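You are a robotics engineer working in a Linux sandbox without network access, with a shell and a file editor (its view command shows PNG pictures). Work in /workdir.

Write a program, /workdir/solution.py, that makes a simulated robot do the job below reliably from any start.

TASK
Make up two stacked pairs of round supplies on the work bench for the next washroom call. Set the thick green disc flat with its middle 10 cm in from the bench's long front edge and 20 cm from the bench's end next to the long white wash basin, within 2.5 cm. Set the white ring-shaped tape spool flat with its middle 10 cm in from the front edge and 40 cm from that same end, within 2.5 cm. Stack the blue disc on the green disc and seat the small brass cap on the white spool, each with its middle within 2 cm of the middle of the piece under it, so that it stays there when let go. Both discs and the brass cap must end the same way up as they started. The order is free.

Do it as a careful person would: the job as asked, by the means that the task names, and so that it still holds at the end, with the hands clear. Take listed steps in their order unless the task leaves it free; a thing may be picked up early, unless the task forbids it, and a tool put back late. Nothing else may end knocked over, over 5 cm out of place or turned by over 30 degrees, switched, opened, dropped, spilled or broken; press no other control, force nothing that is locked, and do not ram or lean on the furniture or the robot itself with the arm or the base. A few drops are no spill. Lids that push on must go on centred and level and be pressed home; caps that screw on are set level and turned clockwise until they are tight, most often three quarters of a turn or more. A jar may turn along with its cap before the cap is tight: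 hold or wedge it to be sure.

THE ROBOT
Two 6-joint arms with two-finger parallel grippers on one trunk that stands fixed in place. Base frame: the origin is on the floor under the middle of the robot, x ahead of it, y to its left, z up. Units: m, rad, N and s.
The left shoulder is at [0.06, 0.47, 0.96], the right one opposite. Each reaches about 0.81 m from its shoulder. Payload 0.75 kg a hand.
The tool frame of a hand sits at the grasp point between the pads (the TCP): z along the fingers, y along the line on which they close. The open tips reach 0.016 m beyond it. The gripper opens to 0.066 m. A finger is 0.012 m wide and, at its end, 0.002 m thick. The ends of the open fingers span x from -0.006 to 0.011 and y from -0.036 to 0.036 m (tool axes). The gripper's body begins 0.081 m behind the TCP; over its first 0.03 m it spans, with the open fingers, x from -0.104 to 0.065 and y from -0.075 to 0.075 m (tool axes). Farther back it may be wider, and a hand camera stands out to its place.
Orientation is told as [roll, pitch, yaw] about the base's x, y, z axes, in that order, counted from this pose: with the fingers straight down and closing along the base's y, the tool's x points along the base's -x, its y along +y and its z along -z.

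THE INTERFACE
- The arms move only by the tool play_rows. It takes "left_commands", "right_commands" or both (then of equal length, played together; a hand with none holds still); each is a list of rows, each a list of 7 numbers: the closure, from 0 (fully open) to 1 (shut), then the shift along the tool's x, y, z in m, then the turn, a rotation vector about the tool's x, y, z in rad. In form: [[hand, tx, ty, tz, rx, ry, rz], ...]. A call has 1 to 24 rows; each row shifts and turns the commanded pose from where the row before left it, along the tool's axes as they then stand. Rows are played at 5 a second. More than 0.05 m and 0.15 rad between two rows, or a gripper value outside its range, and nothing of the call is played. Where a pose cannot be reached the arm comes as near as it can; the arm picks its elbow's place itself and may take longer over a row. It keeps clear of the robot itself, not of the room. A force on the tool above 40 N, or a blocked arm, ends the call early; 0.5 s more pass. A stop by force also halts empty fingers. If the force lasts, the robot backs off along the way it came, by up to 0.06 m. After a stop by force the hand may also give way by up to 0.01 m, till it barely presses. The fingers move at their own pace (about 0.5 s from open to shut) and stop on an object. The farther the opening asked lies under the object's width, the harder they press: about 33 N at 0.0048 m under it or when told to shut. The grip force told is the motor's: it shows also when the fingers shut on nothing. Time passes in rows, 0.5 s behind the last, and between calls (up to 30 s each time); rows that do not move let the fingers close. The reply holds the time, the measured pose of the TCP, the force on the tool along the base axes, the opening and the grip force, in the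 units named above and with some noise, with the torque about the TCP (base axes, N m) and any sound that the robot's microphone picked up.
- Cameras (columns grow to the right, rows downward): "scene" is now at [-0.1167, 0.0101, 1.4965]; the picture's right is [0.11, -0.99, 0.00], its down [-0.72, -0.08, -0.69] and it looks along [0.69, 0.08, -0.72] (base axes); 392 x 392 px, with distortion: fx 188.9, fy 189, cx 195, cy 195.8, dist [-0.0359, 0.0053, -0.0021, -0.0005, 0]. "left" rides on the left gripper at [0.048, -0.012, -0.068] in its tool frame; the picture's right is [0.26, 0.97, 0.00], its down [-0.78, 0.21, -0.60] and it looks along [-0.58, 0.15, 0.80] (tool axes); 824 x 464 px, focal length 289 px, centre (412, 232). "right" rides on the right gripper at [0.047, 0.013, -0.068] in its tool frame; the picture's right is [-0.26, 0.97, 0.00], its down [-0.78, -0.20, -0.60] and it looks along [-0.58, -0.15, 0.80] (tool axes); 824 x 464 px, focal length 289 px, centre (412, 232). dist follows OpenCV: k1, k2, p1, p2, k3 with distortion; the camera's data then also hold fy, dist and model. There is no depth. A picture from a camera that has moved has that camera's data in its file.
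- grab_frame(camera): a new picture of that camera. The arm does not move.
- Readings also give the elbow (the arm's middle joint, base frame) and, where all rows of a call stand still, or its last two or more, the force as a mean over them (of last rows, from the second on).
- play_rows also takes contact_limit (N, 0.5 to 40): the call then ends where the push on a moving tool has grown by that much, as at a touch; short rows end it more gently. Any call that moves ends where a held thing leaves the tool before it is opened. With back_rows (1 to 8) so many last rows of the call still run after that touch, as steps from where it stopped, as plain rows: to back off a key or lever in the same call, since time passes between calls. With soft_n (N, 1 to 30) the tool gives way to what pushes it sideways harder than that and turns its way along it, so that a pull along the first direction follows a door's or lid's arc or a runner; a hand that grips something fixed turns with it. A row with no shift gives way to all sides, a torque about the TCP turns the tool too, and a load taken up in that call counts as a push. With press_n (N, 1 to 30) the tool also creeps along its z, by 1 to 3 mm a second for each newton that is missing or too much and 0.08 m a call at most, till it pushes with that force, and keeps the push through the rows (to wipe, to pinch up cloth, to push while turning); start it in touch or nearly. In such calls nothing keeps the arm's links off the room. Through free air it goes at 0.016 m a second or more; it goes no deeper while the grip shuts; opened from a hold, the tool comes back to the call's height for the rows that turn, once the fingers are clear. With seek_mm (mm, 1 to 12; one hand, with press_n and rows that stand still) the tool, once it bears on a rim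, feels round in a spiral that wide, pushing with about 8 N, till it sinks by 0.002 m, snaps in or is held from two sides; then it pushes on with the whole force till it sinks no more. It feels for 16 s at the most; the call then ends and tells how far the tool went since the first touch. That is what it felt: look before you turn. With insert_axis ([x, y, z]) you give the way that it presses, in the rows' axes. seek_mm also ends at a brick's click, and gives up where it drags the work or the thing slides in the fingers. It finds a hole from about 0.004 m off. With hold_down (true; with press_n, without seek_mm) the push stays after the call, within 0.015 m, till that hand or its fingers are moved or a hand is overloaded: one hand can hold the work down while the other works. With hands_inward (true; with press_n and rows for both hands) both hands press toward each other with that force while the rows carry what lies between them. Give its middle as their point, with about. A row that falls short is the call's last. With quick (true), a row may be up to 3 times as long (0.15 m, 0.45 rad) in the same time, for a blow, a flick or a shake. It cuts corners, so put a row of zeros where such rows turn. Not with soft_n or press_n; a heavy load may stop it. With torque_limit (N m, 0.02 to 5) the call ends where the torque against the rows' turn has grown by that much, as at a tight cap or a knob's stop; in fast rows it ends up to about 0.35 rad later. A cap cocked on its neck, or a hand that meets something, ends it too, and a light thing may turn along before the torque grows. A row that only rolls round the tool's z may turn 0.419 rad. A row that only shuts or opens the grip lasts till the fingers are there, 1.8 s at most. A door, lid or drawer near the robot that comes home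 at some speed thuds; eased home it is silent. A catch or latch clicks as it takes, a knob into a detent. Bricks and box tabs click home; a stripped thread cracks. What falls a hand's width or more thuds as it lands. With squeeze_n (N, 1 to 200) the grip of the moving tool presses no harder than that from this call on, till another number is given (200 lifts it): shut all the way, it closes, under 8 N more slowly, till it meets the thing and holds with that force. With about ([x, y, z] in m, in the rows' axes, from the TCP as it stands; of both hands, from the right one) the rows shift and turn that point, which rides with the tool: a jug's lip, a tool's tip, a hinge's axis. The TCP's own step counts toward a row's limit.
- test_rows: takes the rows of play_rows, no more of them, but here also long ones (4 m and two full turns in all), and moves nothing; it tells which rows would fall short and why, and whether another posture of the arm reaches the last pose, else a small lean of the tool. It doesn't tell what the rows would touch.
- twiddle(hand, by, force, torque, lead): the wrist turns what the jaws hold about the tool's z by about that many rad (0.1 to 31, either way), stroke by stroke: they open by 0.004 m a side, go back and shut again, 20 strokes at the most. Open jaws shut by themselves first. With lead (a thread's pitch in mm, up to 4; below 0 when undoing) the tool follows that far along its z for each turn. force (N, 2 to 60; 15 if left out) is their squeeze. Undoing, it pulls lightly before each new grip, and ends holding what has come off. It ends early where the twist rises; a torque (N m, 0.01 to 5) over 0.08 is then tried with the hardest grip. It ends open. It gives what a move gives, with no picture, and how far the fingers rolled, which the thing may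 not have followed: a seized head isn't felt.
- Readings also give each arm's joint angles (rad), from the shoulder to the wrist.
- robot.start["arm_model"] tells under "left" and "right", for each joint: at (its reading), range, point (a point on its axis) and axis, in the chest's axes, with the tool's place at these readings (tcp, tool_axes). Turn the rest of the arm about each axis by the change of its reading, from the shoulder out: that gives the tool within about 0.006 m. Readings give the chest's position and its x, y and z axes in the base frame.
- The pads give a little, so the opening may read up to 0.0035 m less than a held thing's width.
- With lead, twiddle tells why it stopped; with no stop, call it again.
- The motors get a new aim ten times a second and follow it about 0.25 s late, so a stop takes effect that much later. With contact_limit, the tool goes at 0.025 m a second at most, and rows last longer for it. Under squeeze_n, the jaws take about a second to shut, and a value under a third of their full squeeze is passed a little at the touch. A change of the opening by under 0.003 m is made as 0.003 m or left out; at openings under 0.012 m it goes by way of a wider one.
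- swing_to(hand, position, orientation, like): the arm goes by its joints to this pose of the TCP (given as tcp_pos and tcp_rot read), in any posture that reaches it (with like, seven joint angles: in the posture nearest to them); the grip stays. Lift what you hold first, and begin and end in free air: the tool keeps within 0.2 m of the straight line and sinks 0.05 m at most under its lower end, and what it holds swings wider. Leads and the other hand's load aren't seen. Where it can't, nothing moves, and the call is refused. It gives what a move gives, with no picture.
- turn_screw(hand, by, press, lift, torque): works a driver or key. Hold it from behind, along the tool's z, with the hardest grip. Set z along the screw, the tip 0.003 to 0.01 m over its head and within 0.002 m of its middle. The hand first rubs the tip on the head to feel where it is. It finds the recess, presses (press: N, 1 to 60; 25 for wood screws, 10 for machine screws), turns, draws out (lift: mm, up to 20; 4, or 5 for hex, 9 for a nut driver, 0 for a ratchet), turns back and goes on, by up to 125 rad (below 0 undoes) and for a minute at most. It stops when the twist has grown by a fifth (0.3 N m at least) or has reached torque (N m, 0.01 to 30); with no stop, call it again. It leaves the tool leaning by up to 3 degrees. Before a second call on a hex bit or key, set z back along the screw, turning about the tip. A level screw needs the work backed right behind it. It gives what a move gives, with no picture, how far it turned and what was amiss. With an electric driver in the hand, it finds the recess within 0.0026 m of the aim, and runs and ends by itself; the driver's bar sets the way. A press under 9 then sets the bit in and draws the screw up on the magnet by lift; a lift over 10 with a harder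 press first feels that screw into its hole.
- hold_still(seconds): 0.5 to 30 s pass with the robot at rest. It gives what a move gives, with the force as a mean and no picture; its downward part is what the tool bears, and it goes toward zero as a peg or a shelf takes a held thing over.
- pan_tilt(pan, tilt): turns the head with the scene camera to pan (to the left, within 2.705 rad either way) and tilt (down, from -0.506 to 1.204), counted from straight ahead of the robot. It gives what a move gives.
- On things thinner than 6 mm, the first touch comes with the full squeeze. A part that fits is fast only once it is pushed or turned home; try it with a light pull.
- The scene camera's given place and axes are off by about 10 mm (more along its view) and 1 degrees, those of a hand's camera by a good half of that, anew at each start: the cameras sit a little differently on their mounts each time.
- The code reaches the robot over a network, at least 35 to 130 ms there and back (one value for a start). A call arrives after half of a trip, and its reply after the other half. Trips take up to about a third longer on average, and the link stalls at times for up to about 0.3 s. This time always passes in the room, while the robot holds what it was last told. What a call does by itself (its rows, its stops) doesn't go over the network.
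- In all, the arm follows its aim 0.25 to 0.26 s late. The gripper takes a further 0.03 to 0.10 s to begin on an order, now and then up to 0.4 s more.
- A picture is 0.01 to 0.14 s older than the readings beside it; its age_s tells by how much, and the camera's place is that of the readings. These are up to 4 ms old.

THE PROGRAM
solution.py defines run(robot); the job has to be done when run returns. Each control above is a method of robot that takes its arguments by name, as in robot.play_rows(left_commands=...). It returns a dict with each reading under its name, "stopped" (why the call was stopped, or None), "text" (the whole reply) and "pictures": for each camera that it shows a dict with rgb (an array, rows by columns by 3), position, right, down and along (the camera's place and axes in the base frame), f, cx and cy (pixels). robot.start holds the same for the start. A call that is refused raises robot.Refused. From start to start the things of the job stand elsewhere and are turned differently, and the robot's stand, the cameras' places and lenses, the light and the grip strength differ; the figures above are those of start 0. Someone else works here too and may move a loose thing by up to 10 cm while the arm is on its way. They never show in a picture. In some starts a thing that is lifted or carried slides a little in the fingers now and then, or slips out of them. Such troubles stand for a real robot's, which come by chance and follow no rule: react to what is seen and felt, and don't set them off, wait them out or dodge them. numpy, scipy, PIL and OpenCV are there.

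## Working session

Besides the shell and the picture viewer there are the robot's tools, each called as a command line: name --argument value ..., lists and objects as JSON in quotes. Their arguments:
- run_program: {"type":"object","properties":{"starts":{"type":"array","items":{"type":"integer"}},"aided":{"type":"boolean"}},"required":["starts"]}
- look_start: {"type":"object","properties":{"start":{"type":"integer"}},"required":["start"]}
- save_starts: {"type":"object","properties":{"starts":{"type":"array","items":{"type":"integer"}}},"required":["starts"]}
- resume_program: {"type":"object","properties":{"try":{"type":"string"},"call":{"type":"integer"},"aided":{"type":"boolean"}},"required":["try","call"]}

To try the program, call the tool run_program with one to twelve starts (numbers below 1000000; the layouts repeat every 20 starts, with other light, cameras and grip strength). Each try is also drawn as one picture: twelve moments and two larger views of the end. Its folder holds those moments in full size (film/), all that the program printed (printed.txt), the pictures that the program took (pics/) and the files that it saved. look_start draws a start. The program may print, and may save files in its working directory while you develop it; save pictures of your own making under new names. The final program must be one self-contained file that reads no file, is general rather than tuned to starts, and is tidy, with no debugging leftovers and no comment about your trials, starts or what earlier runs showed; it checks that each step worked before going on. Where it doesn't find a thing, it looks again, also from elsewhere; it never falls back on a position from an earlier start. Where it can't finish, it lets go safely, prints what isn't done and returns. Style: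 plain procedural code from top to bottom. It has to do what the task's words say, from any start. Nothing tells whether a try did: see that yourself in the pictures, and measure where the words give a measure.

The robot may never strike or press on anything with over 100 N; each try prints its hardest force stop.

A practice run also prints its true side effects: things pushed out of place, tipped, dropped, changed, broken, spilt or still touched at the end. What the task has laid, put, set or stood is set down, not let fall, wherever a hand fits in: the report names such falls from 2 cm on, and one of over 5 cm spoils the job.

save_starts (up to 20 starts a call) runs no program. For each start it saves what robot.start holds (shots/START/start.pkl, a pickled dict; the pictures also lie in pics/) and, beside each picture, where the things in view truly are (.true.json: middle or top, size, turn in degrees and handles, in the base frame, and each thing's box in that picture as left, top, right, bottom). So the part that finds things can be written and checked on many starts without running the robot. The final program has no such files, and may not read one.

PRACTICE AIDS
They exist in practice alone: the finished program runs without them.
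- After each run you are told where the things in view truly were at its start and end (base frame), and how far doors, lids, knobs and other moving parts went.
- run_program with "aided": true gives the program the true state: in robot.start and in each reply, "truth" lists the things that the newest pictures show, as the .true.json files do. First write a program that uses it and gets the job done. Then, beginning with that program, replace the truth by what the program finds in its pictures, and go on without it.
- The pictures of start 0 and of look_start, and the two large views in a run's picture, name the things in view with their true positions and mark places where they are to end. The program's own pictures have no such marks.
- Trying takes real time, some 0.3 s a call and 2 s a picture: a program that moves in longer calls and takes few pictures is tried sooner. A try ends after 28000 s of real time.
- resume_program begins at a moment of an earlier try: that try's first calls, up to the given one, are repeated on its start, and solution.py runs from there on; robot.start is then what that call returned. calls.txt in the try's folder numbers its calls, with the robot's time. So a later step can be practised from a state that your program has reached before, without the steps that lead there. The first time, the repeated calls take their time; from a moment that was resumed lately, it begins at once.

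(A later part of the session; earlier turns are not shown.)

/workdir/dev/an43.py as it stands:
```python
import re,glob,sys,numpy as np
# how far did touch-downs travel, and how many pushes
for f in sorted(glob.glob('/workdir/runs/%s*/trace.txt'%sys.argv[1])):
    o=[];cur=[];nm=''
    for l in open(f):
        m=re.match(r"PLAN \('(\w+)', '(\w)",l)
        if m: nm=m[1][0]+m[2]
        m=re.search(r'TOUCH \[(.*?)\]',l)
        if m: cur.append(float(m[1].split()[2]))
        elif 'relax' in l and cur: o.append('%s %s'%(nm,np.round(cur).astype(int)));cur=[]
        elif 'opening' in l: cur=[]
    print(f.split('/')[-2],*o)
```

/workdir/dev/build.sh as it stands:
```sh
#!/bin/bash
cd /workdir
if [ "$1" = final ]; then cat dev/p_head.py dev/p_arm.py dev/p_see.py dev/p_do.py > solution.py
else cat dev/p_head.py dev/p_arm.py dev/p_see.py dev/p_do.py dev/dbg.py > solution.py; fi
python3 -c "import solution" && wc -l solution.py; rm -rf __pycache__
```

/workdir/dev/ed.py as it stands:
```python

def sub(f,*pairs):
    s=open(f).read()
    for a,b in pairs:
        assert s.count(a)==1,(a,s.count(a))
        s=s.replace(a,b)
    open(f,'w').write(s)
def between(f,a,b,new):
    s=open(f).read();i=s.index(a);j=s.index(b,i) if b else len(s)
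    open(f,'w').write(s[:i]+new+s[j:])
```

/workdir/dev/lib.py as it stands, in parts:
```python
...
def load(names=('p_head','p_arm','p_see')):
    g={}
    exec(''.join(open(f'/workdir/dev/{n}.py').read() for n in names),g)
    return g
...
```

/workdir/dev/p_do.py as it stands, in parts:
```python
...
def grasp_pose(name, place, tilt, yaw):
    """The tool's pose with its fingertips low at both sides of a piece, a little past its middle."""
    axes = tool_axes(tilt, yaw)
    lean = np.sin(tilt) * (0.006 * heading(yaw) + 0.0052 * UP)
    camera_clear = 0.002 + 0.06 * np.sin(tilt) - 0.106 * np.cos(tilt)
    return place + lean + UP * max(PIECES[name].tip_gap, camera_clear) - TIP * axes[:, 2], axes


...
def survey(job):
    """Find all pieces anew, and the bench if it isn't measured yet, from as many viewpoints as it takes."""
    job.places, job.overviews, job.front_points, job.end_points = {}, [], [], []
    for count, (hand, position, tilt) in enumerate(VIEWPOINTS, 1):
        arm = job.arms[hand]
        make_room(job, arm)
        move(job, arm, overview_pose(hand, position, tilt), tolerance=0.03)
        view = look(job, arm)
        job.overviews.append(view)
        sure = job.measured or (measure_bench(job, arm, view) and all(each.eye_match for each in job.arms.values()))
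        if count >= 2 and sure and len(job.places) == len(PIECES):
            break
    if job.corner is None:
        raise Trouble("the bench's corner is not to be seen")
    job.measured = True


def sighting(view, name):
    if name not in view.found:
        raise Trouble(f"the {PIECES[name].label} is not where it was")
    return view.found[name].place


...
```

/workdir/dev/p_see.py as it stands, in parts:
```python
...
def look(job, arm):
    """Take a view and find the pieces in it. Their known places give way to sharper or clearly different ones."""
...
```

run_program --starts '[308,328,309,311,317,304,324,301,313,307,303,312]' --aided true

```text
start 308: the program ran to its end; ended at 327 s after 209 calls; force stops 0; side effects: none; picture: runs/049_start308/film.png
truly, at the start (base frame, m): rim block middle [0.646, -0.194, 0.871], turned 2.0 degrees; thread tape spool middle [0.583, 0.262, 0.867], turned 116.0 degrees; cistern tablet middle [0.66, -0.005, 0.869], turned 18.0 degrees; brass stop end middle [0.568, 0.144, 0.869], turned 99.0 degrees
truly, at the end (base frame, m): rim block middle [0.597, -0.112, 0.871], turned 9.0 degrees; thread tape spool middle [0.602, 0.09, 0.867], turned 101.0 degrees; cistern tablet middle [0.596, -0.113, 0.891], turned -2.0 degrees; brass stop end middle [0.602, 0.089, 0.884], turned 101.0 degrees
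truly, parts that move: floor cleaner trigger turns from 0 (shut) to 20 (open) degrees: -0 at the start, -0 to -0 on the way, -0 at the end; kitchen scale tare button slides from 0 (shut) to 2 (open) mm: -0 at the start, -0 to -0 on the way, -0 at the end; glass cleaner trigger turns from 0 (shut) to 20 (open) degrees: -0 at the start, -0 to -0 on the way, -0 at the end; scrubber on-off key slides from 0 (shut) to 4 (open) mm: -0 at the start, -0 to -0 on the way, -0 at the end
Note: the blue disc is not where it was.
Both stacks are in place.

start 328: the program ran to its end; ended at 290 s after 181 calls; force stops 0; side effects: none; picture: runs/049_start328/film.png
truly, at the start (base frame, m): rim block middle [0.646, -0.194, 0.871], turned 2.0 degrees; thread tape spool middle [0.583, 0.262, 0.867], turned 116.0 degrees; cistern tablet middle [0.66, -0.005, 0.869], turned 18.0 degrees; brass stop end middle [0.568, 0.144, 0.869], turned 99.0 degrees
truly, at the end (base frame, m): rim block middle [0.601, -0.11, 0.871], turned 10.0 degrees; thread tape spool middle [0.604, 0.092, 0.867], turned 101.0 degrees; cistern tablet middle [0.601, -0.109, 0.891], turned -13.0 degrees; brass stop end middle [0.606, 0.091, 0.884], turned 113.0 degrees
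truly, parts that move: floor cleaner trigger turns from 0 (shut) to 20 (open) degrees: -0 at the start, -0 to -0 on the way, -0 at the end; kitchen scale tare button slides from 0 (shut) to 2 (open) mm: -0 at the start, -0 to -0 on the way, -0 at the end; glass cleaner trigger turns from 0 (shut) to 20 (open) degrees: -0 at the start, -0 to -0 on the way, -0 at the end
Both stacks are in place.

start 309: the program ran to its end; ended at 292 s after 177 calls; force stops 0; side effects: none; picture: runs/049_start309/film.png
truly, at the start (base frame, m): rim block middle [0.602, -0.168, 0.871], turned 151.0 degrees; work bench top [0.877, 0.55, 0.86], turned -90.0 degrees; thread tape spool middle [0.562, 0.294, 0.867], turned 74.0 degrees; cistern tablet middle [0.664, 0.03, 0.869], turned 116.0 degrees; brass stop end middle [0.56, 0.229, 0.869], turned -50.0 degrees
truly, at the end (base frame, m): rim block middle [0.603, -0.059, 0.871], turned 159.0 degrees; thread tape spool middle [0.601, 0.143, 0.867], turned 62.0 degrees; cistern tablet middle [0.603, -0.059, 0.891], turned 108.0 degrees; brass stop end middle [0.601, 0.144, 0.884], turned -56.0 degrees
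truly, parts that move: kitchen scale tare button slides from 0 (shut) to 2 (open) mm: -0 at the start, -0 to -0 on the way, -0 at the end; floor cleaner trigger turns from 0 (shut) to 20 (open) degrees: -0 at the start, -0 to -0 on the way, -0 at the end; glass cleaner trigger turns from 0 (shut) to 20 (open) degrees: -0 at the start, -0 to -0 on the way, -0 at the end
Note: the blue disc is not where it was.
Both stacks are in place.

start 311: the program ran to its end; ended at 267 s after 160 calls; force stops 0; side effects: none; picture: runs/049_start311/film.png
truly, at the start (base frame, m): rim block middle [0.536, -0.174, 0.871], turned 99.0 degrees; thread tape spool middle [0.577, 0.373, 0.867], turned -62.0 degrees; cistern tablet middle [0.678, 0.056, 0.869], turned -30.0 degrees; brass stop end middle [0.57, 0.28, 0.869], turned -168.0 degrees
truly, at the end (base frame, m): rim block middle [0.605, -0.066, 0.871], turned 106.0 degrees; thread tape spool middle [0.603, 0.143, 0.867], turned -89.0 degrees; cistern tablet middle [0.604, -0.067, 0.891], turned -77.0 degrees; brass stop end middle [0.604, 0.142, 0.884], turned 177.0 degrees
truly, parts that move: kitchen scale tare button slides from 0 (shut) to 2 (open) mm: -0 at the start, -0 to -0 on the way, -0 at the end; floor cleaner trigger turns from 0 (shut) to 20 (open) degrees: -0 at the start, -0 to -0 on the way, -0 at the end; glass cleaner trigger turns from 0 (shut) to 20 (open) degrees: -0 at the start, -0 to -0 on the way, -0 at the end
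Both stacks are in place.

start 317: the program ran to its end; ended at 297 s after 179 calls; force stops 0; side effects: none; picture: runs/049_start317/film.png
truly, at the start (base frame, m): rim block middle [0.642, -0.261, 0.871], turned -16.0 degrees; thread tape spool middle [0.552, 0.288, 0.867], turned 4.0 degrees; cistern tablet middle [0.656, -0.046, 0.869], turned 90.0 degrees; brass stop end middle [0.546, 0.135, 0.869], turned -114.0 degrees
truly, at the end (base frame, m): rim block middle [0.605, -0.114, 0.871], turned -2.0 degrees; thread tape spool middle [0.601, 0.087, 0.867], turned -12.0 degrees; cistern tablet middle [0.605, -0.113, 0.891], turned 139.0 degrees; brass stop end middle [0.602, 0.087, 0.884], turned -113.0 degrees
truly, parts that move: floor cleaner trigger turns from 0 (shut) to 20 (open) degrees: -0 at the start, -0 to -0 on the way, -0 at the end; kitchen scale tare button slides from 0 (shut) to 2 (open) mm: -0 at the start, -0 to -0 on the way, -0 at the end; glass cleaner trigger turns from 0 (shut) to 20 (open) degrees: -0 at the start, -0 to -0 on the way, -0 at the end
Both stacks are in place.

start 304: the program ran to its end; ended at 253 s after 151 calls; force stops 0; side effects: none; picture: runs/049_start304/film.png
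truly, at the start (base frame, m): rim block middle [0.53, -0.173, 0.871], turned -141.0 degrees; thread tape spool middle [0.563, 0.418, 0.867], turned 44.0 degrees; cistern tablet middle [0.617, 0.024, 0.869], turned -22.0 degrees; brass stop end middle [0.583, 0.311, 0.869], turned 19.0 degrees; hygiene swab middle [0.76, -0.142, 0.865], turned 180.0 degrees
truly, at the end (base frame, m): rim block middle [0.604, -0.058, 0.871], turned -135.0 degrees; thread tape spool middle [0.606, 0.146, 0.867], turned 20.0 degrees; cistern tablet middle [0.602, -0.059, 0.891], turned -33.0 degrees; brass stop end middle [0.606, 0.145, 0.884], turned 5.0 degrees
truly, parts that move: kitchen scale tare button slides from 0 (shut) to 2 (open) mm: -0 at the start, -0 to -0 on the way, -0 at the end; floor cleaner trigger turns from 0 (shut) to 20 (open) degrees: -0 at the start, -0 to -0 on the way, -0 at the end; glass cleaner trigger turns from 0 (shut) to 20 (open) degrees: -0 at the start, -0 to -0 on the way, -0 at the end; scrubber brush turns from 0 (shut) to 360 (open) degrees: 0 at the start, 0 to 0 on the way, 0 at the end; scrubber on-off key slides from 0 (shut) to 4 (open) mm: -0 at the start, -0 to -0 on the way, -0 at the end
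Both stacks are in place.

start 324: the program ran to its end; ended at 299 s after 180 calls; force stops 0; side effects: none; picture: runs/049_start324/film.png
truly, at the start (base frame, m): rim block middle [0.53, -0.173, 0.871], turned -141.0 degrees; thread tape spool middle [0.563, 0.418, 0.867], turned 44.0 degrees; cistern tablet middle [0.617, 0.024, 0.869], turned -22.0 degrees; brass stop end middle [0.583, 0.311, 0.869], turned 19.0 degrees
truly, at the end (base frame, m): rim block middle [0.6, -0.061, 0.871], turned -136.0 degrees; thread tape spool middle [0.603, 0.144, 0.867], turned 26.0 degrees; cistern tablet middle [0.602, -0.059, 0.891], turned -35.0 degrees; brass stop end middle [0.605, 0.143, 0.884], turned 11.0 degrees
truly, parts that move: floor cleaner trigger turns from 0 (shut) to 20 (open) degrees: -0 at the start, -0 to -0 on the way, -0 at the end; kitchen scale tare button slides from 0 (shut) to 2 (open) mm: -0 at the start, -0 to -0 on the way, -0 at the end; glass cleaner trigger turns from 0 (shut) to 20 (open) degrees: -0 at the start, -0 to -0 on the way, -0 at the end; scrubber brush turns from 0 (shut) to 360 (open) degrees: 0 at the start, 0 to 0 on the way, 0 at the end
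Note: the brass cap slipped out of the left hand.
Both stacks are in place.

start 301: the program ran to its end; ended at 354 s after 208 calls; force stops 0; side effects: none; picture: runs/049_start301/film.png
truly, at the start (base frame, m): rim block middle [0.635, -0.219, 0.871], turned 86.0 degrees; thread tape spool middle [0.578, 0.376, 0.867], turned -173.0 degrees; cistern tablet middle [0.603, -0.042, 0.869], turned -118.0 degrees; brass stop end middle [0.603, 0.239, 0.869], turned 93.0 degrees
truly, at the end (base frame, m): rim block middle [0.601, -0.111, 0.871], turned 96.0 degrees; thread tape spool middle [0.604, 0.087, 0.867], turned 164.0 degrees; cistern tablet middle [0.6, -0.113, 0.891], turned -114.0 degrees; brass stop end middle [0.605, 0.086, 0.884], turned 86.0 degrees
truly, parts that move: floor cleaner trigger turns from 0 (shut) to 20 (open) degrees: -0 at the start, -0 to -0 on the way, -0 at the end; kitchen scale tare button slides from 0 (shut) to 2 (open) mm: -0 at the start, -0 to -0 on the way, -0 at the end; glass cleaner trigger turns from 0 (shut) to 20 (open) degrees: -0 at the start, -0 to -0 on the way, -0 at the end; scrubber on-off key slides from 0 (shut) to 4 (open) mm: -0 at the start, -0 to -0 on the way, -0 at the end; scrubber brush turns from 0 (shut) to 360 (open) degrees: 0 at the start, 0 to 0 on the way, 0 at the end
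Note: the brass cap is not where it was.
Note: the brass cap slipped out of the left hand.
Both stacks are in place.

start 313: the program ran to its end; ended at 272 s after 173 calls; force stops 0; side effects: none; picture: runs/049_start313/film.png
truly, at the start (base frame, m): rim block middle [0.6, -0.166, 0.871], turned -58.0 degrees; thread tape spool middle [0.569, 0.253, 0.867], turned -80.0 degrees; cistern tablet middle [0.549, 0.029, 0.869], turned 106.0 degrees; brass stop end middle [0.552, 0.14, 0.869], turned 177.0 degrees
truly, at the end (base frame, m): rim block middle [0.606, -0.064, 0.871], turned -50.0 degrees; thread tape spool middle [0.6, 0.141, 0.867], turned -88.0 degrees; cistern tablet middle [0.607, -0.065, 0.891], turned 115.0 degrees; brass stop end middle [0.6, 0.141, 0.884], turned 180.0 degrees
truly, parts that move: kitchen scale tare button slides from 0 (shut) to 2 (open) mm: -0 at the start, -0 to -0 on the way, -0 at the end; floor cleaner trigger turns from 0 (shut) to 20 (open) degrees: -0 at the start, -0 to -0 on the way, -0 at the end; glass cleaner trigger turns from 0 (shut) to 20 (open) degrees: -0 at the start, -0 to -0 on the way, -0 at the end
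Note: the blue disc is not where it was.
Both stacks are in place.

start 307: the program ran to its end; ended at 229 s after 143 calls; force stops 0; side effects: none; picture: runs/049_start307/film.png
truly, at the start (base frame, m): rim block middle [0.58, -0.254, 0.871], turned -157.0 degrees; thread tape spool middle [0.615, 0.332, 0.867], turned 7.0 degrees; cistern tablet middle [0.528, 0.009, 0.869], turned 130.0 degrees; brass stop end middle [0.587, 0.157, 0.869], turned -101.0 degrees
truly, at the end (base frame, m): rim block middle [0.599, -0.109, 0.871], turned -147.0 degrees; thread tape spool middle [0.606, 0.088, 0.867], turned -14.0 degrees; cistern tablet middle [0.599, -0.11, 0.891], turned 119.0 degrees; brass stop end middle [0.607, 0.086, 0.884], turned -122.0 degrees
truly, parts that move: floor cleaner trigger turns from 0 (shut) to 20 (open) degrees: -0 at the start, -0 to -0 on the way, -0 at the end; kitchen scale tare button slides from 0 (shut) to 2 (open) mm: -0 at the start, -0 to -0 on the way, -0 at the end; glass cleaner trigger turns from 0 (shut) to 20 (open) degrees: -0 at the start, -0 to -0 on the way, -0 at the end; scrubber on-off key slides from 0 (shut) to 4 (open) mm: -0 at the start, -0 to -0 on the way, -0 at the end; scrubber brush turns from 0 (shut) to 360 (open) degrees: 0 at the start, 0 to 0 on the way, 0 at the end
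Both stacks are in place.

start 303: the program ran to its end; ended at 246 s after 154 calls; force stops 0; side effects: none; picture: runs/049_start303/film.png
truly, at the start (base frame, m): rim block middle [0.645, -0.182, 0.871], turned 100.0 degrees; thread tape spool middle [0.553, 0.407, 0.867], turned 73.0 degrees; cistern tablet middle [0.6, 0.073, 0.869], turned 162.0 degrees; brass stop end middle [0.549, 0.272, 0.869], turned -47.0 degrees
truly, at the end (base frame, m): rim block middle [0.601, -0.061, 0.871], turned 113.0 degrees; thread tape spool middle [0.601, 0.142, 0.867], turned 17.0 degrees; cistern tablet middle [0.601, -0.061, 0.891], turned 119.0 degrees; brass stop end middle [0.601, 0.142, 0.884], turned -58.0 degrees
truly, parts that move: kitchen scale tare button slides from 0 (shut) to 2 (open) mm: -0 at the start, -0 to -0 on the way, -0 at the end; floor cleaner trigger turns from 0 (shut) to 20 (open) degrees: -0 at the start, -0 to -0 on the way, -0 at the end; glass cleaner trigger turns from 0 (shut) to 20 (open) degrees: -0 at the start, -0 to -0 on the way, -0 at the end; scrubber on-off key slides from 0 (shut) to 4 (open) mm: -0 at the start, -0 to -0 on the way, -0 at the end; scrubber brush turns from 0 (shut) to 360 (open) degrees: 0 at the start, 0 to 0 on the way, 0 at the end
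Note: the blue disc slipped out of the left hand.
Both stacks are in place.

start 312: the program ran to its end; ended at 226 s after 151 calls; force stops 0; side effects: none; picture: runs/049_start312/film.png
truly, at the start (base frame, m): rim block middle [0.533, -0.206, 0.871], turned -1.0 degrees; thread tape spool middle [0.557, 0.353, 0.867], turned 170.0 degrees; cistern tablet middle [0.601, -0.048, 0.869], turned -175.0 degrees; brass stop end middle [0.574, 0.202, 0.869], turned 150.0 degrees; strength tester pen middle [0.782, 0.172, 0.869], turned -90.0 degrees
truly, at the end (base frame, m): rim block middle [0.6, -0.109, 0.871], turned 4.0 degrees; thread tape spool middle [0.602, 0.094, 0.867], turned 147.0 degrees; cistern tablet middle [0.598, -0.111, 0.891], turned -176.0 degrees; brass stop end middle [0.602, 0.094, 0.884], turned 146.0 degrees
truly, parts that move: floor cleaner trigger turns from 0 (shut) to 20 (open) degrees: -0 at the start, -0 to -0 on the way, -0 at the end; kitchen scale tare button slides from 0 (shut) to 2 (open) mm: -0 at the start, -0 to -0 on the way, -0 at the end; scrubber on-off key slides from 0 (shut) to 4 (open) mm: -0 at the start, -0 to -0 on the way, -0 at the end; scrubber brush turns from 0 (shut) to 360 (open) degrees: 0 at the start, 0 to 0 on the way, 0 at the end; glass cleaner trigger turns from 0 (shut) to 20 (open) degrees: -0 at the start, -0 to -0 on the way, -0 at the end
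Both stacks are in place.
```

```bash
cd /workdir; for s in 308 309 301 313; do echo "== $s"; f=runs/049_start$s/trace.txt; n=$(grep -n "not where" $f | head -1 | cut -d: -f1); head -$n $f | grep "PLAN" | tail -1 | cut -c1-200; head -$n $f | grep LOOK | tail -1 | cut -c1-220; tail -n +$n $f | grep "LOOK\|PLAN" | head -7 | cut -c1-220; done; python3 dev/an43.py 049; cp dev/p_*.py /tmp/; mkdir -p dev/bak7; cp dev/p_*.py dev/bak7/
```

```text
== 308
PLAN ('blue', 'right', array([660.1,  -4.7, 868.9]), array([632.5, -26.2, 868.9]), None, 'tilt 55 yaw 38 53 cost 13.9')
        LOOK 6 r tw [-0.5 -1.1  0.6] eye 0.99 
        LOOK 7 l tw [ 0.8  0.5 -2.2] eye 0.98  |cap [573 143 863][ 5 -1  3] 0.94 d9 |spool [585 261 866][ 2 -1  6] 1.00 d8 |green [ 648 -191  866][2 3 6] 0.62 d14
        LOOK 8 r tw [-0.3 -0.2  0.5] eye 0.99  |cap [574 146 861][6 2 1] 0.98 d12 |spool [584 255 865][ 1 -7  5] 1.00 d14 |green [ 646 -195  866][ 0 -1  6] 0.97 d9
        LOOK 9 l tw [ 0.9  0.5 -2.1] eye 0.98  |cap [571 142 864][ 3 -2  4] 0.89 d7 |blue [659  -5 868][-1  0  8] 0.99 d9 |spool [585 258 866][ 2 -4  6] 1.00 d7
        LOOK 10 r tw [-0.5 -0.6  0.1] eye 0.99  |blue [662  -2 865][2 3 5] 0.97 d4
        LOOK 11 r tw [-0.2 -0.1  0.1] eye 0.99  |blue [661  -8 864][ 1 -3  4] 1.00 d4 |green [ 648 -195  863][ 2 -1  3] 0.97 d5
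        LOOK 12 r tw [-0.2 -0.7  0.3] eye 0.99  |cap [574 150 860][6 6 0] 0.99 d7 |blue [662  -5 865][2 0 5] 1.00 d5 |spool [587 255 865][ 4 -7  5] 0.76 d13 |green [ 648 -190  865][2 4 5] 0.72 d5
PLAN ('blue', 'right', array([662.3,  -5.5, 865.3]), array([634.6, -26.9, 865.3]), None, 'tilt 60 yaw 38 23 cost 14.4')
== 309
PLAN ('blue', 'left', array([658.1,  29.6, 868.6]), array([546.9,  22. , 867.6]), None, 'tilt 50 yaw -36 -28 cost 8.6')
        LOOK 5 l tw [ 3.2 -2.2 -2.2] eye 1.00  |green [ 606 -175  865][ 4 -7  5] 0.81 d7
        LOOK 6 l tw [ 2.9 -1.6 -2.9] eye 1.00  |cap [563 228 866][ 3 -1  6] 0.98 d8 |spool [564 292 868][ 2 -2  8] 1.00 d8 |green [ 604 -165  868][2 3 8] 0.88 d12
        LOOK 7 r tw [-0.7  0.8 -1. ] eye 0.99  |cap [560 230 862][0 1 2] 0.88 d14 |blue [599  12 867][-3 -3  7] 0.85 d10 |green [ 599 -167  866][-3  1  6] 0.96 d8
        LOOK 8 l tw [ 3.6 -1.1 -2.4] eye 1.00  |blue [602  14 866][ 0 -1  6] 0.99 d3 |green [ 601 -165  866][-1  3  6] 0.72 d6
        LOOK 9 l tw [ 1.5 -2.3 -2.4] eye 1.00  |blue [604  12 866][ 2 -3  6] 0.90 d4 |green [ 605 -178  864][  3 -10   4] 0.93 d9
        LOOK 10 l tw [ 2.3 -1.7 -2.7] eye 1.00  |blue [604  12 866][ 2 -3  6] 0.97 d4
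PLAN ('green', 'right', array([ 601. , -164.7,  866.2]), array([602.4, -57.6, 867.6]), None, 'tilt 35 yaw 29 37 cost 1.7')
        LOOK 11 r tw [-0.3  0.9 -0.8] eye 0.99  |blue [605  18 866][3 3 6] 0.99 d6 |green [ 603 -165  866][1 3 6] 0.97 d3
== 301
PLAN ('cap', 'left', array([602.4, 237.5, 856.7]), array([608.8,  88.4, 874.2]), 'spool', 'tilt 35 yaw -23 -35 cost 1.7')
        LOOK 17 l tw [ 1.8 -3.3 -5. ] eye 0.97  |spool [607  88 859][ 3  1 -1] 1.00 d5
        LOOK 18 l tw [ 0.8 -2.1 -6. ] eye 0.98  |cap [545 231 858][ 7  3 -2] 0.98 d8 |blue [609 -38 859][ 6  4 -1] 0.96 d11 |spool [610  91 859][ 6  4 -1] 1.00 d9 |green [ 607 -107  860][6 4 0] 0.98 d11
        LOOK 19 r tw [ 1.3 -0.4 -1.1] eye 1.00  |cap [545 236 854][ 7  8 -6] 0.88 d14 |spool [605  84 859][ 1 -3 -1] 0.69 d11 |green [ 605 -113  858][ 4 -2 -2] 0.72 d9
        LOOK 20 l tw [ 2.1  0.1 -5.7] eye 0.98  |cap [546 234 861][8 6 1] 0.93 d4 |spool [611  93 862][7 6 2] 1.00 d5
        LOOK 21 l tw [ 2.1 -5.1 -2.9] eye 0.98  |cap [540 221 859][ 2 -7 -1] 0.98 d4 |spool [606  79 860][ 2 -8  0] 0.88 d10
        LOOK 22 l tw [ 1.2 -3.3 -5.2] eye 0.98  |cap [543 228 857][ 5  0 -3] 0.96 d4 |blue [607 -39 859][ 4  3 -1] 0.80 d12 |green [ 606 -111  858][ 5  0 -2] 0.78 d13
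PLAN ('cap', 'left', array([543.1, 228.4, 857.3]), array([611.1,  93.5, 877. ]), 'spool', 'tilt 35 yaw -27 -34 cost 1.6')
        LOOK 23 l tw [ 1.7 -3.3 -5. ] eye 0.98  |cap [543 228 857][ 5  0 -3] 0.96 d4 |blue [606 -41 859][ 3  1 -1] 0.98 d9 |spool [607  89 859][ 3  2 -1] 1.00 d7 |green [ 607 -115  857][ 6 -4 -3] 0.92 d11
== 313
PLAN ('blue', 'right', array([549.6,  36.5, 861.6]), array([606. , -57.3, 884.2]), 'green', 'tilt 40 yaw 46 37 cost 3.6')
        LOOK 11 r tw [ 3.6  4.7 -4. ] eye 0.99 
        LOOK 12 l tw [ 2.3 -1.8  1.3] eye 1.00  |cap [553 138 859][ 1 -2 -1] 0.97 d9 |blue [550 -66 861][ 2 -3  1] 0.96 d10 |spool [568 251 863][-1 -2  3] 0.99 d8 |green [607 -67 861][ 1 -2  1] 0.88 d11
        LOOK 13 r tw [ 3.8  3.6 -4.4] eye 0.99  |cap [557 150 857][ 5 10 -3] 0.98 d12 |blue [549 -61 864][1 2 4] 0.79 d8 |spool [569 253 862][0 0 2] 0.94 d14 |green [607 -62 862][1 3 2] 0.44 d10
        LOOK 14 r tw [ 3.2  4.4 -3.8] eye 0.99  |cap [552 154 855][ 0 14 -5] 0.96 d12 |blue [547 -57 857][-1  6 -3] 0.87 d4 |spool [566 243 861][ -3 -10   1] 0.96 d16 |green [604 -59 858][-2  6 -2] 0.89 d4
        LOOK 15 r tw [ 4.2  2.8 -4.4] eye 0.99  |blue [547 -54 867][-1  9  7] 0.98 d3 |green [605 -56 866][-1  9  6] 0.89 d5
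        LOOK 16 r tw [ 3.5  3.9 -4.5] eye 0.99  |blue [549 -57 862][1 6 2] 0.98 d4 |green [606 -59 862][0 6 2] 0.94 d4
PLAN ('blue', 'right', array([548.8, -57.2, 862.5]), array([605.8, -59. , 884.4]), 'green', 'tilt 35 yaw 25 37 cost 2.1')
        LOOK 17 r tw [ 3.9  3.4 -4.7] eye 0.99  |cap [556 155 859][ 4 15 -1] 0.99 d8 |blue [548 -56 865][0 7 5] 0.98 d3 |spool [569 258 863][0 5 3] 0.96 d11 |green [605 -57 865][-1  8  5] 0.92 d5
049_start301 gr [-7] sl [-4] cl [-6] bl [-2] br [-7]
049_start303 gr [-4] sl [-8] cl [-5] br [-6]
049_start304 bl [-6] gr [-4] sl [-6  0] br [-7] cl [-7]
049_start307 gr [-7  0] sl [-7  0] br [-10] cl [-7  0]
049_start308 br [-8] br [-8] gr [-8] sl [-4] br [-8] cl [-5]
049_start309 gr [-7] sl [-5] cl [-6] bl [-4] br [-9]
049_start311 bl [-10   0] gr [-6] sl [-4] br [-8] cl [-7  0]
049_start312 sl [-7  0] cl [-7] br [-7] gr [-8] br [-5]
049_start313 gr [-5] br [-6  0] cl [-7] sl [-6] cl [-7]
049_start317 br [-10   0] gr [-9  0] sl [-4] br [-8 -2  0] br [-5] cl [-6]
049_start324 bl [-7] gr [0] sl [-7] br [-2] cl [-5]
049_start328 br [-8] br [-8] gr [-8] sl [-7] br [-6] cl [-6  0]
```

```bash
cd /workdir; sed -n 1,34p runs/049_start308/trace.txt | cut -c1-220; python3 - <<'E'
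import pickle,cv2,sys
sys.dont_write_bytecode=True
import numpy as np
L=pickle.load(open('runs/049_start308/log.pkl','rb'))
im=np.vstack([L[5]['p']['rgb'],L[6]['p']['rgb']])
cv2.imwrite('/tmp/a.png',im[:,:,::-1])
E
```

```text
        opening 0.0881 0.0661 0.0 [ 0.  -0.1  0. ] 
        opening 0.066 0.0661 0.1 [-0.2  0.4 -0.6] 
        opening 0.0881 0.0661 0.0 [0. 0. 0.] 
        opening 0.066 0.0661 0.1 [-0.2  1.  -0.9] 
   11.1 move l [ 400.  240. 1100.]  err [ 0.1 -0.5  4.9] elb 1.61 j4 -0.2 j5 1.21 F [-7.9, 8.6, -5.2] op 0.0661  
        LOOK 0 l tw [ 0.8  0.3 -2.2] eye 0.98  |cap [573 143 863][ 5 -1  3] 0.95 d9 |spool [586 261 866][ 3 -1  6] 1.00 d8
        bench [507.4] [] {}
   14.5 move l [ 360.  380. 1120.]  err [-3.9  2.9  2.4] elb 1.80 j4 -0.0 j5 1.36 F [10.9, -4.4, 5.0] op 0.0661  
   17.2 move r [ 420. -220. 1060.]  err [ 0.  -0.8  3.3] elb 1.59 j4 -0.2 j5 1.16 F [-11.5, -9.4, -6.1] op 0.0661  
        LOOK 1 r tw [-0.2 -0.4  0.5] eye 0.99  |cap [573 146 860][5 2 0] 0.97 d13 |spool [583 253 865][ 0 -9  5] 1.00 d14 |green [ 645 -196  867][-1 -2  7] 0.97 d8
        bench [507.4 500.4] [-308.6] {'green': array([ 601.5, -109.2,  865.9]), 'spool': array([604.6,  90.8, 865.9])}
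   21.0 move r [ 360. -380. 1120.]  err [-2.8 -0.2  4.4] elb 1.78 j4 -0.0 j5 1.38 F [11.5, 4.8, 7.4] op 0.0661  
   24.6 move l [ 440.  100. 1040.]  err [-2.4  1.6 -1.3] elb 1.25 j4 -0.3 j5 1.20 F [-11.7, 14.6, -3.9] op 0.0661  
        LOOK 2 l tw [ 0.8  0.2 -2. ] eye 0.98  |cap [572 142 864][ 4 -2  4] 0.93 d7 |blue [660  -5 869][0 0 9] 0.99 d9 |spool [586 258 866][ 3 -4  6] 1.00 d7
        bench [507.4 500.4 507.5] [-308.6] {'green': array([ 601.7, -109.2,  866. ]), 'spool': array([605.1,  90.8, 866. ])}
   28.7 move l [ 360.  380. 1120.]  err [-0.7 -0.2  4.5] elb 1.78 j4 -0.0 j5 1.37 F [12.0, -4.1, 6.1] op 0.0661  
   30.9 move r [ 440. -320. 1040.]  err [ 0.2 -0.4 -0.3] elb 1.70 j4 -0.0 j5 1.17 F [-13.1, -5.0, -5.3] op 0.0661  
        LOOK 3 r tw [-0.6  0.3  0.4] eye 0.99  |green [ 643 -198  864][-3 -4  4] 0.99 d8
        bench [507.4 500.4 507.5 498.5] [-308.6 -314.8] {'green': array([ 600.3, -112.4,  865.9]), 'spool': array([604.5,  87.6, 865.9])}
PLAN ('blue', 'right', array([660.1,  -4.7, 868.9]), array([632.5, -26.2, 868.9]), None, 'tilt 55 yaw 38 53 cost 13.9')
   35.3 move r [621.3 -34.8 952.4]  err [-1.8  1.9 -5.3] elb 1.02 j4 -0.0 j5 0.38 F [-19.9, -15.2, -0.3] op 0.0661  
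        opening 0.065 0.0661 0.1 [0.2 0.4 0.2] 
        LOOK 4 r tw [-0.3 -1.1  0.4] eye 0.99  |blue [662  -7 865][ 2 -2  5] 0.99 d3 |spool [587 255 864][ 4 -7  4] 0.91 d11
      dq [ 273.1 -362.9  107.6] lag [ -3.2  37.3 -11.4] rise [ 0.  -0.8 -8.3] fall [32.9 29.4  3.3]
   39.0 move r [655.8 -12.2 897.7]  err [-0.1 -2.7 -1.7] elb 0.65 j4 0.0 j5 0.49 F [-28.7, -20.2, 1.0] op 0.0661  
      dq [  4.4   9.  -22.3] lag [ 1.2 14.1 -1.8] rise [ 0.  -0.8 -9.3] fall [32.9 29.4  0.2]
   40.0 move r [655.8 -12.2 897.7] trim err [ 0.  -1.4 -5.5] elb 0.66 j4 0.0 j5 0.47 F [6.8, 4.3, 5.4] op 0.0661  
      dq [  6.7 -31.5  31.8] lag [ 7.8 16.6  3.7] rise [ 0.  -3.4 -1.5] fall [32.9 21.7  2.8]
   41.0 move r [655.8 -12.2 897.7] trim err [ 0.3 -0.4 -1.2] elb 0.63 j4 0.0 j5 0.50 F [-28.1, -22.0, -0.1] op 0.0661  
        LOOK 5 r tw [-0.3 -0.6  0.4] eye 0.99  |blue [664  -6 863][ 4 -1  3] 0.85 d2
      dq [ 33.2  -1.  -32.3] lag [ 5.7 16.3  6.5] rise [ 3.4 -3.4 -0.7] fall [34.  21.7  5. ]
   42.7 move r [657.5 -10.6 881.9]  err [-1.2  0.2 -4.7] elb 0.63 j4 -0.0 j5 0.47 F [-19.9, -17.5, 4.0] op 0.0661  
      dq [  2.7 -11.4   8.7] lag [ 8.4 25.3 -5.6] rise [ 3.4 -2.6 -3.6] fall [34.  23.9  4.1]
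   43.7 move r [657.5 -10.6 881.9] trim err [-0.1 -0.2 -2.9] elb 0.62 j4 0.0 j5 0.47 F [-26.6, -19.7, 0.1] op 0.0661  
```

View /tmp/a.png

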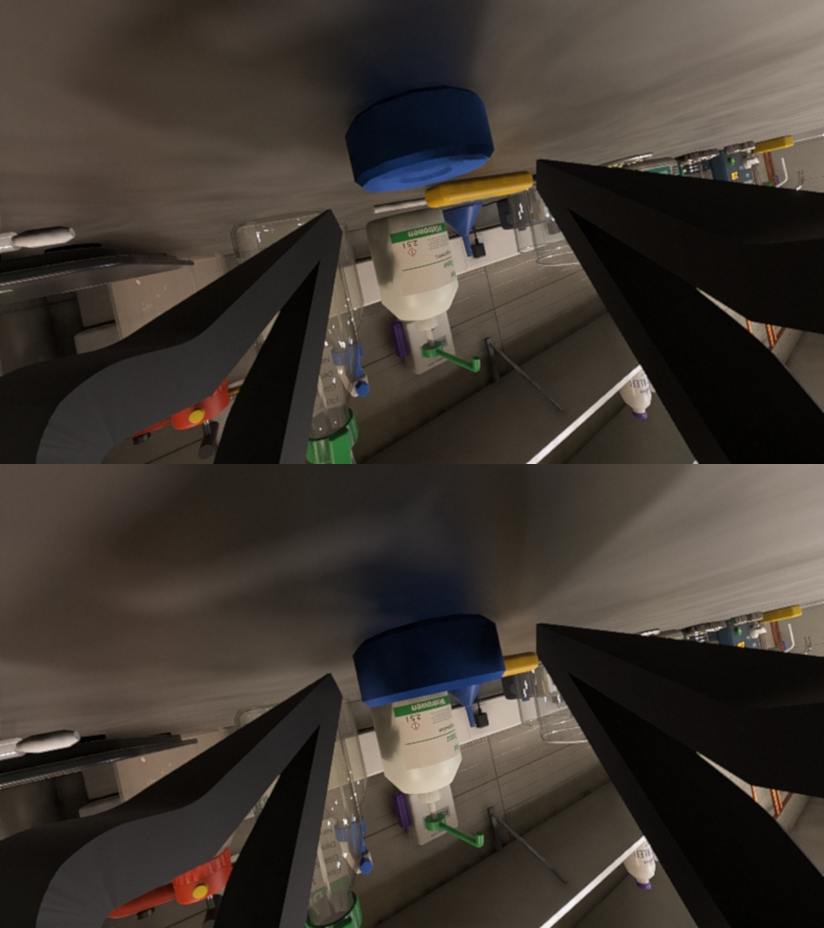

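```bash
cd /workdir; python3 - <<'E'
import sys;sys.path.insert(0,'dev')
from ed import *
sub('dev/p_do.py',
("""        view = look(job, arm)
        place = sighting(view, name)
        pose = grasp_pose(name, place, plan.tilt, plan.yaw_up)
""","""        view = look(job, arm)
        if name in view.found:  # from so low its outline may merge with its reflection; then the last sighting holds
            place = view.found[name].place
        pose = grasp_pose(name, place, plan.tilt, plan.yaw_up)
"""))
E
dev/build.sh; awk 'length>120' dev/p_*.py; grep -n "PLAN\|TOUCH\|PRINT" runs/049_start324/trace.txt | cut -c1-200; sed -n 44,70p runs/049_start324/trace.txt | cut -c1-230
```

```text
1452 solution.py
20:PLAN ('blue', 'left', array([620.2,  24.9, 863.7]), array([546.9,  24.2, 862.6]), None, 'tilt 45 yaw -38 -42 cost 4.9')
38:   60.0 move l [541.7  29.4 873.7] TOUCH [-0.3  0.2 -6.7] err [ 1. -1.  4.] elb 1.30 j4 -0.0 j5 0.34 F [4.4, -5.6, 6.5] op 0.0418  
45:PLAN ('green', 'right', array([ 531.9, -184.8,  855.7]), array([600.2, -57. , 862.6]), None, 'tilt 30 yaw 31 37 cost 1.4')
51:PLAN ('green', 'right', array([ 531. , -172. ,  867.6]), array([600.2, -57. , 862.6]), None, 'tilt 30 yaw 32 37 cost 1.4')
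67:  101.0 move r [595.5 -59.8 892.1] TOUCH [-0.8  0.6 -0.1] err [ 1.8 -0.2  4.5] elb 0.82 j4 0.0 j5 0.87 F [26.5, 18.9, 2.2] op 0.0483  
74:PLAN ('spool', 'left', array([571.4, 421. , 859. ]), array([604.6, 142.9, 862.6]), None, 'tilt 25 yaw -5 -31 cost 0.2')
89:  136.0 move l [598.8 147.1 873. ] TOUCH [ 0.3 -0.3 -6.9] err [ 1.2 -2.7  3.4] elb 1.00 j4 -0.0 j5 0.92 F [10.9, -8.3, 10.6] op 0.0421  
96:PLAN ('blue', 'right', array([551.6,  27.9, 859.8]), array([600.2, -58.4, 890. ]), 'green', 'tilt 35 yaw 45 37 cost 2.5')
113:  172.0 move r [594.1 -64.1 909.9] TOUCH [ 0.1  1.6 -2. ] err [1.5 1.4 4.7] elb 1.00 j4 0.0 j5 0.69 F [7.8, 6.5, 2.0] op 0.0405  
120:PLAN ('cap', 'left', array([586.5, 306.1, 857.4]), array([604.9, 140.9, 874.6]), 'spool', 'tilt 25 yaw -17 -31 cost 0.4')
132:PRINT Note: the brass cap slipped out of the left hand.
134:  205.2 move l [ 580.7  237.8 1027.7] TOUCH [-10.2   4.3 130.8] err [ 0.7  0.4 12.8] elb 1.02 j4 -0.0 j5 1.23 F [-2.0, 1.4, -8.6] op 0.0418  
148:PLAN ('cap', 'left', array([587.2, 254.1, 858.2]), array([606.2, 141.5, 874.4]), 'spool', 'tilt 25 yaw -22 -31 cost 0.5')
163:  248.6 move l [603.5 143.2 895. ] TOUCH [ 1.  -1.  -4.6] err [ 2.1 -2.4  5.1] elb 0.89 j4 -0.0 j5 1.02 F [22.8, -13.6, 6.5] op 0.0189  
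167:  252.9 move l [606.  140.5 906.7] TOUCH [-0.1 -0.1  6.1] err [-0.1 -0.1  0.1] elb 0.86 j4 -0.0 j5 1.05 F [-7.9, 4.0, -7.5] op 0.024  
173:PLAN None
190:  295.5 move l [ 570.4  161.4 1026.7] TOUCH [-12.1   5.7  58. ] err [-0.  -0.7 -3.8] elb 0.97 j4 -0.0 j5 1.16 F [-2.3, 0.6, -8.8] op 0.0659  
192:PRINT Both stacks are in place.
        LOOK 9 l tw [-3.   1.1  2.4] eye 0.99  |blue [548  25 859][-1 -6 -1] 0.92 d3 |green [ 532 -185  856][  2 -12  -4] 0.97 d7
PLAN ('green', 'right', array([ 531.9, -184.8,  855.7]), array([600.2, -57. , 862.6]), None, 'tilt 30 yaw 31 37 cost 1.4')
   72.5 move l [ 360.  380. 1120.]  err [-3.2  2.8  8.2] elb 1.78 j4 -0.1 j5 1.37 F [1.4, -1.6, -9.7] op 0.0648  
   75.9 move r [ 506.2 -200.3  943.2]  err [-0.  -0.6 -4.6] elb 1.71 j4 0.1 j5 0.58 F [-13.0, -7.2, -0.5] op 0.0659  
        opening 0.066 0.0659 0.2 [0.4 0.3 0.4] 
        LOOK 10 r tw [-2.8  1.8  1. ] eye 0.94  |blue [551  33 866][2 2 6] 0.89 d8 |green [ 531 -172  868][1 1 8] 0.97 d3
   79.0 move r [ 506.2 -200.3  943.2] trim err [-1.  -0.6 -7.6] elb 1.72 j4 0.0 j5 0.57 F [14.8, 7.7, 1.0] op 0.0659  
PLAN ('green', 'right', array([ 531. , -172. ,  867.6]), array([600.2, -57. , 862.6]), None, 'tilt 30 yaw 32 37 cost 1.4')
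   80.2 move r [ 505.6 -188.1  955.1]  err [ 1.9  0.1 -0.2] elb 1.66 j4 0.0 j5 0.63 F [-3.6, -3.4, -7.9] op 0.0659  
        opening 0.066 0.0659 0.2 [0.1 0.5 0.8] 
        LOOK 11 r tw [-3.   1.6  0.9] eye 0.94  |cap [591 336 861][ 8 25  1] 0.90 d19 |blue [551  33 867][2 2 7] 0.98 d7 |green [ 531 -171  868][1 2 8] 0.98 d3
   84.4 move r [ 519.4 -179.   917.8]  err [-1.4  1.1 -0.6] elb 1.65 j4 0.0 j5 0.55 F [-13.1, -10.5, 1.2] op 0.0659  
        LOOK 12 r tw [-2.9  1.7  1. ] eye 0.94  |blue [552  32 867][3 1 7] 0.81 d8 |green [ 532 -172  867][2 1 7] 0.98 d3
   86.7 move r [ 527.5 -174.6  889.7]  err [-0.2 -0.7  0. ] elb 1.64 j4 0.1 j5 0.49 F [-12.8, -6.9, 2.2] op 0.0659  
        LOOK 13 r tw [-2.8  1.7  1. ] eye 0.95  |green [ 532 -172  867][2 1 7] 0.93 d2
        opening 0 0.0491 17.3 [2.5 0.1 1.2] 
   90.8 move r [ 527.5 -176.7  909.3]  err [-0.3 -0.2 -5.1] elb 1.62 j4 0.0 j5 0.53 F [0.5, -1.3, -10.0] op 0.0491  
   91.8 move r [ 527.5 -176.7  909.3] trim err [-0.3  0.1 -2.4] elb 1.62 j4 0.0 j5 0.53 F [7.3, 6.2, -6.5] op 0.0491  
   95.8 move r [595.5 -60.6 909.1]  err [-1.3  1.2 -2. ] elb 0.82 j4 0.0 j5 0.88 F [-25.3, -19.6, -3.5] op 0.0491  
        LOOK 14 r tw [-3.5  0.7  0.8] eye 0.95  |green [598 -58 883][1 2 8] 0.84 d1 |blue [549  33 866][0 2 6] 0.97 d3 held_at [ 7.9  0.4 22.2]
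   98.2 move r [597.  -59.9 896.1] trim err [ 2.4 -0.9  0.4] elb 0.81 j4 0.1 j5 0.87 F [-14.9, -10.0, 0.7] op 0.0483  
   99.3 move r [597.  -59.9 896.1] trim err [ 1.1 -0.7  0.6] elb 0.80 j4 0.0 j5 0.88 F [-24.0, -17.9, -1.9] op 0.0483  
        LOOK 15 r tw [-3.1  1.3 -0.4] eye 0.95  |green [602 -59 868][2 3 8] 0.92 d1 |blue [551  34 867][2 3 7] 0.96 d3 held_at [10.3  0.2 26.9]
  101.0 move r [595.5 -59.8 892.1] TOUCH [-0.8  0.6 -0.1] err [ 1.8 -0.2  4.5] elb 0.82 j4 0.0 j5 0.87 F [26.5, 18.9, 2.2] op 0.0483  
        relax [-0.2  0.   0. ] [6.0, 4.5, -2.2] 
        opening 0.066 0.0659 0.0 [-0.8 -0.7 -4.7] 
  104.8 move r [592.3 -63.7 920.6]  err [-0.1  0.3 -3.3] elb 0.83 j4 0.0 j5 0.90 F [9.1, 6.2, -6.2] op 0.0659  
```

```bash
cd /workdir; cp dev/p_*.py dev/bak7/; dev/build.sh final; md5sum solution.py; python3 -m pyflakes solution.py 2>&1 | head; grep -n "open(\|pickle\|truth\|print(" solution.py
```

```text
1393 solution.py
6ebb53e168a3571ccf70bb5415f51c89  solution.py
python3.13: No module named pyflakes
1258:                print(f"Note: {trouble}.")
1326:            print(f"Note: the {PIECES[name].label} has tipped.")
1380:            print(f"Note: {trouble}.")
1392:        print(f"Stopped: {trouble}.")
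1393:    print(f"Not in place: {', '.join(left_over(job))}." if left_over(job) else "Both stacks are in place.")
```

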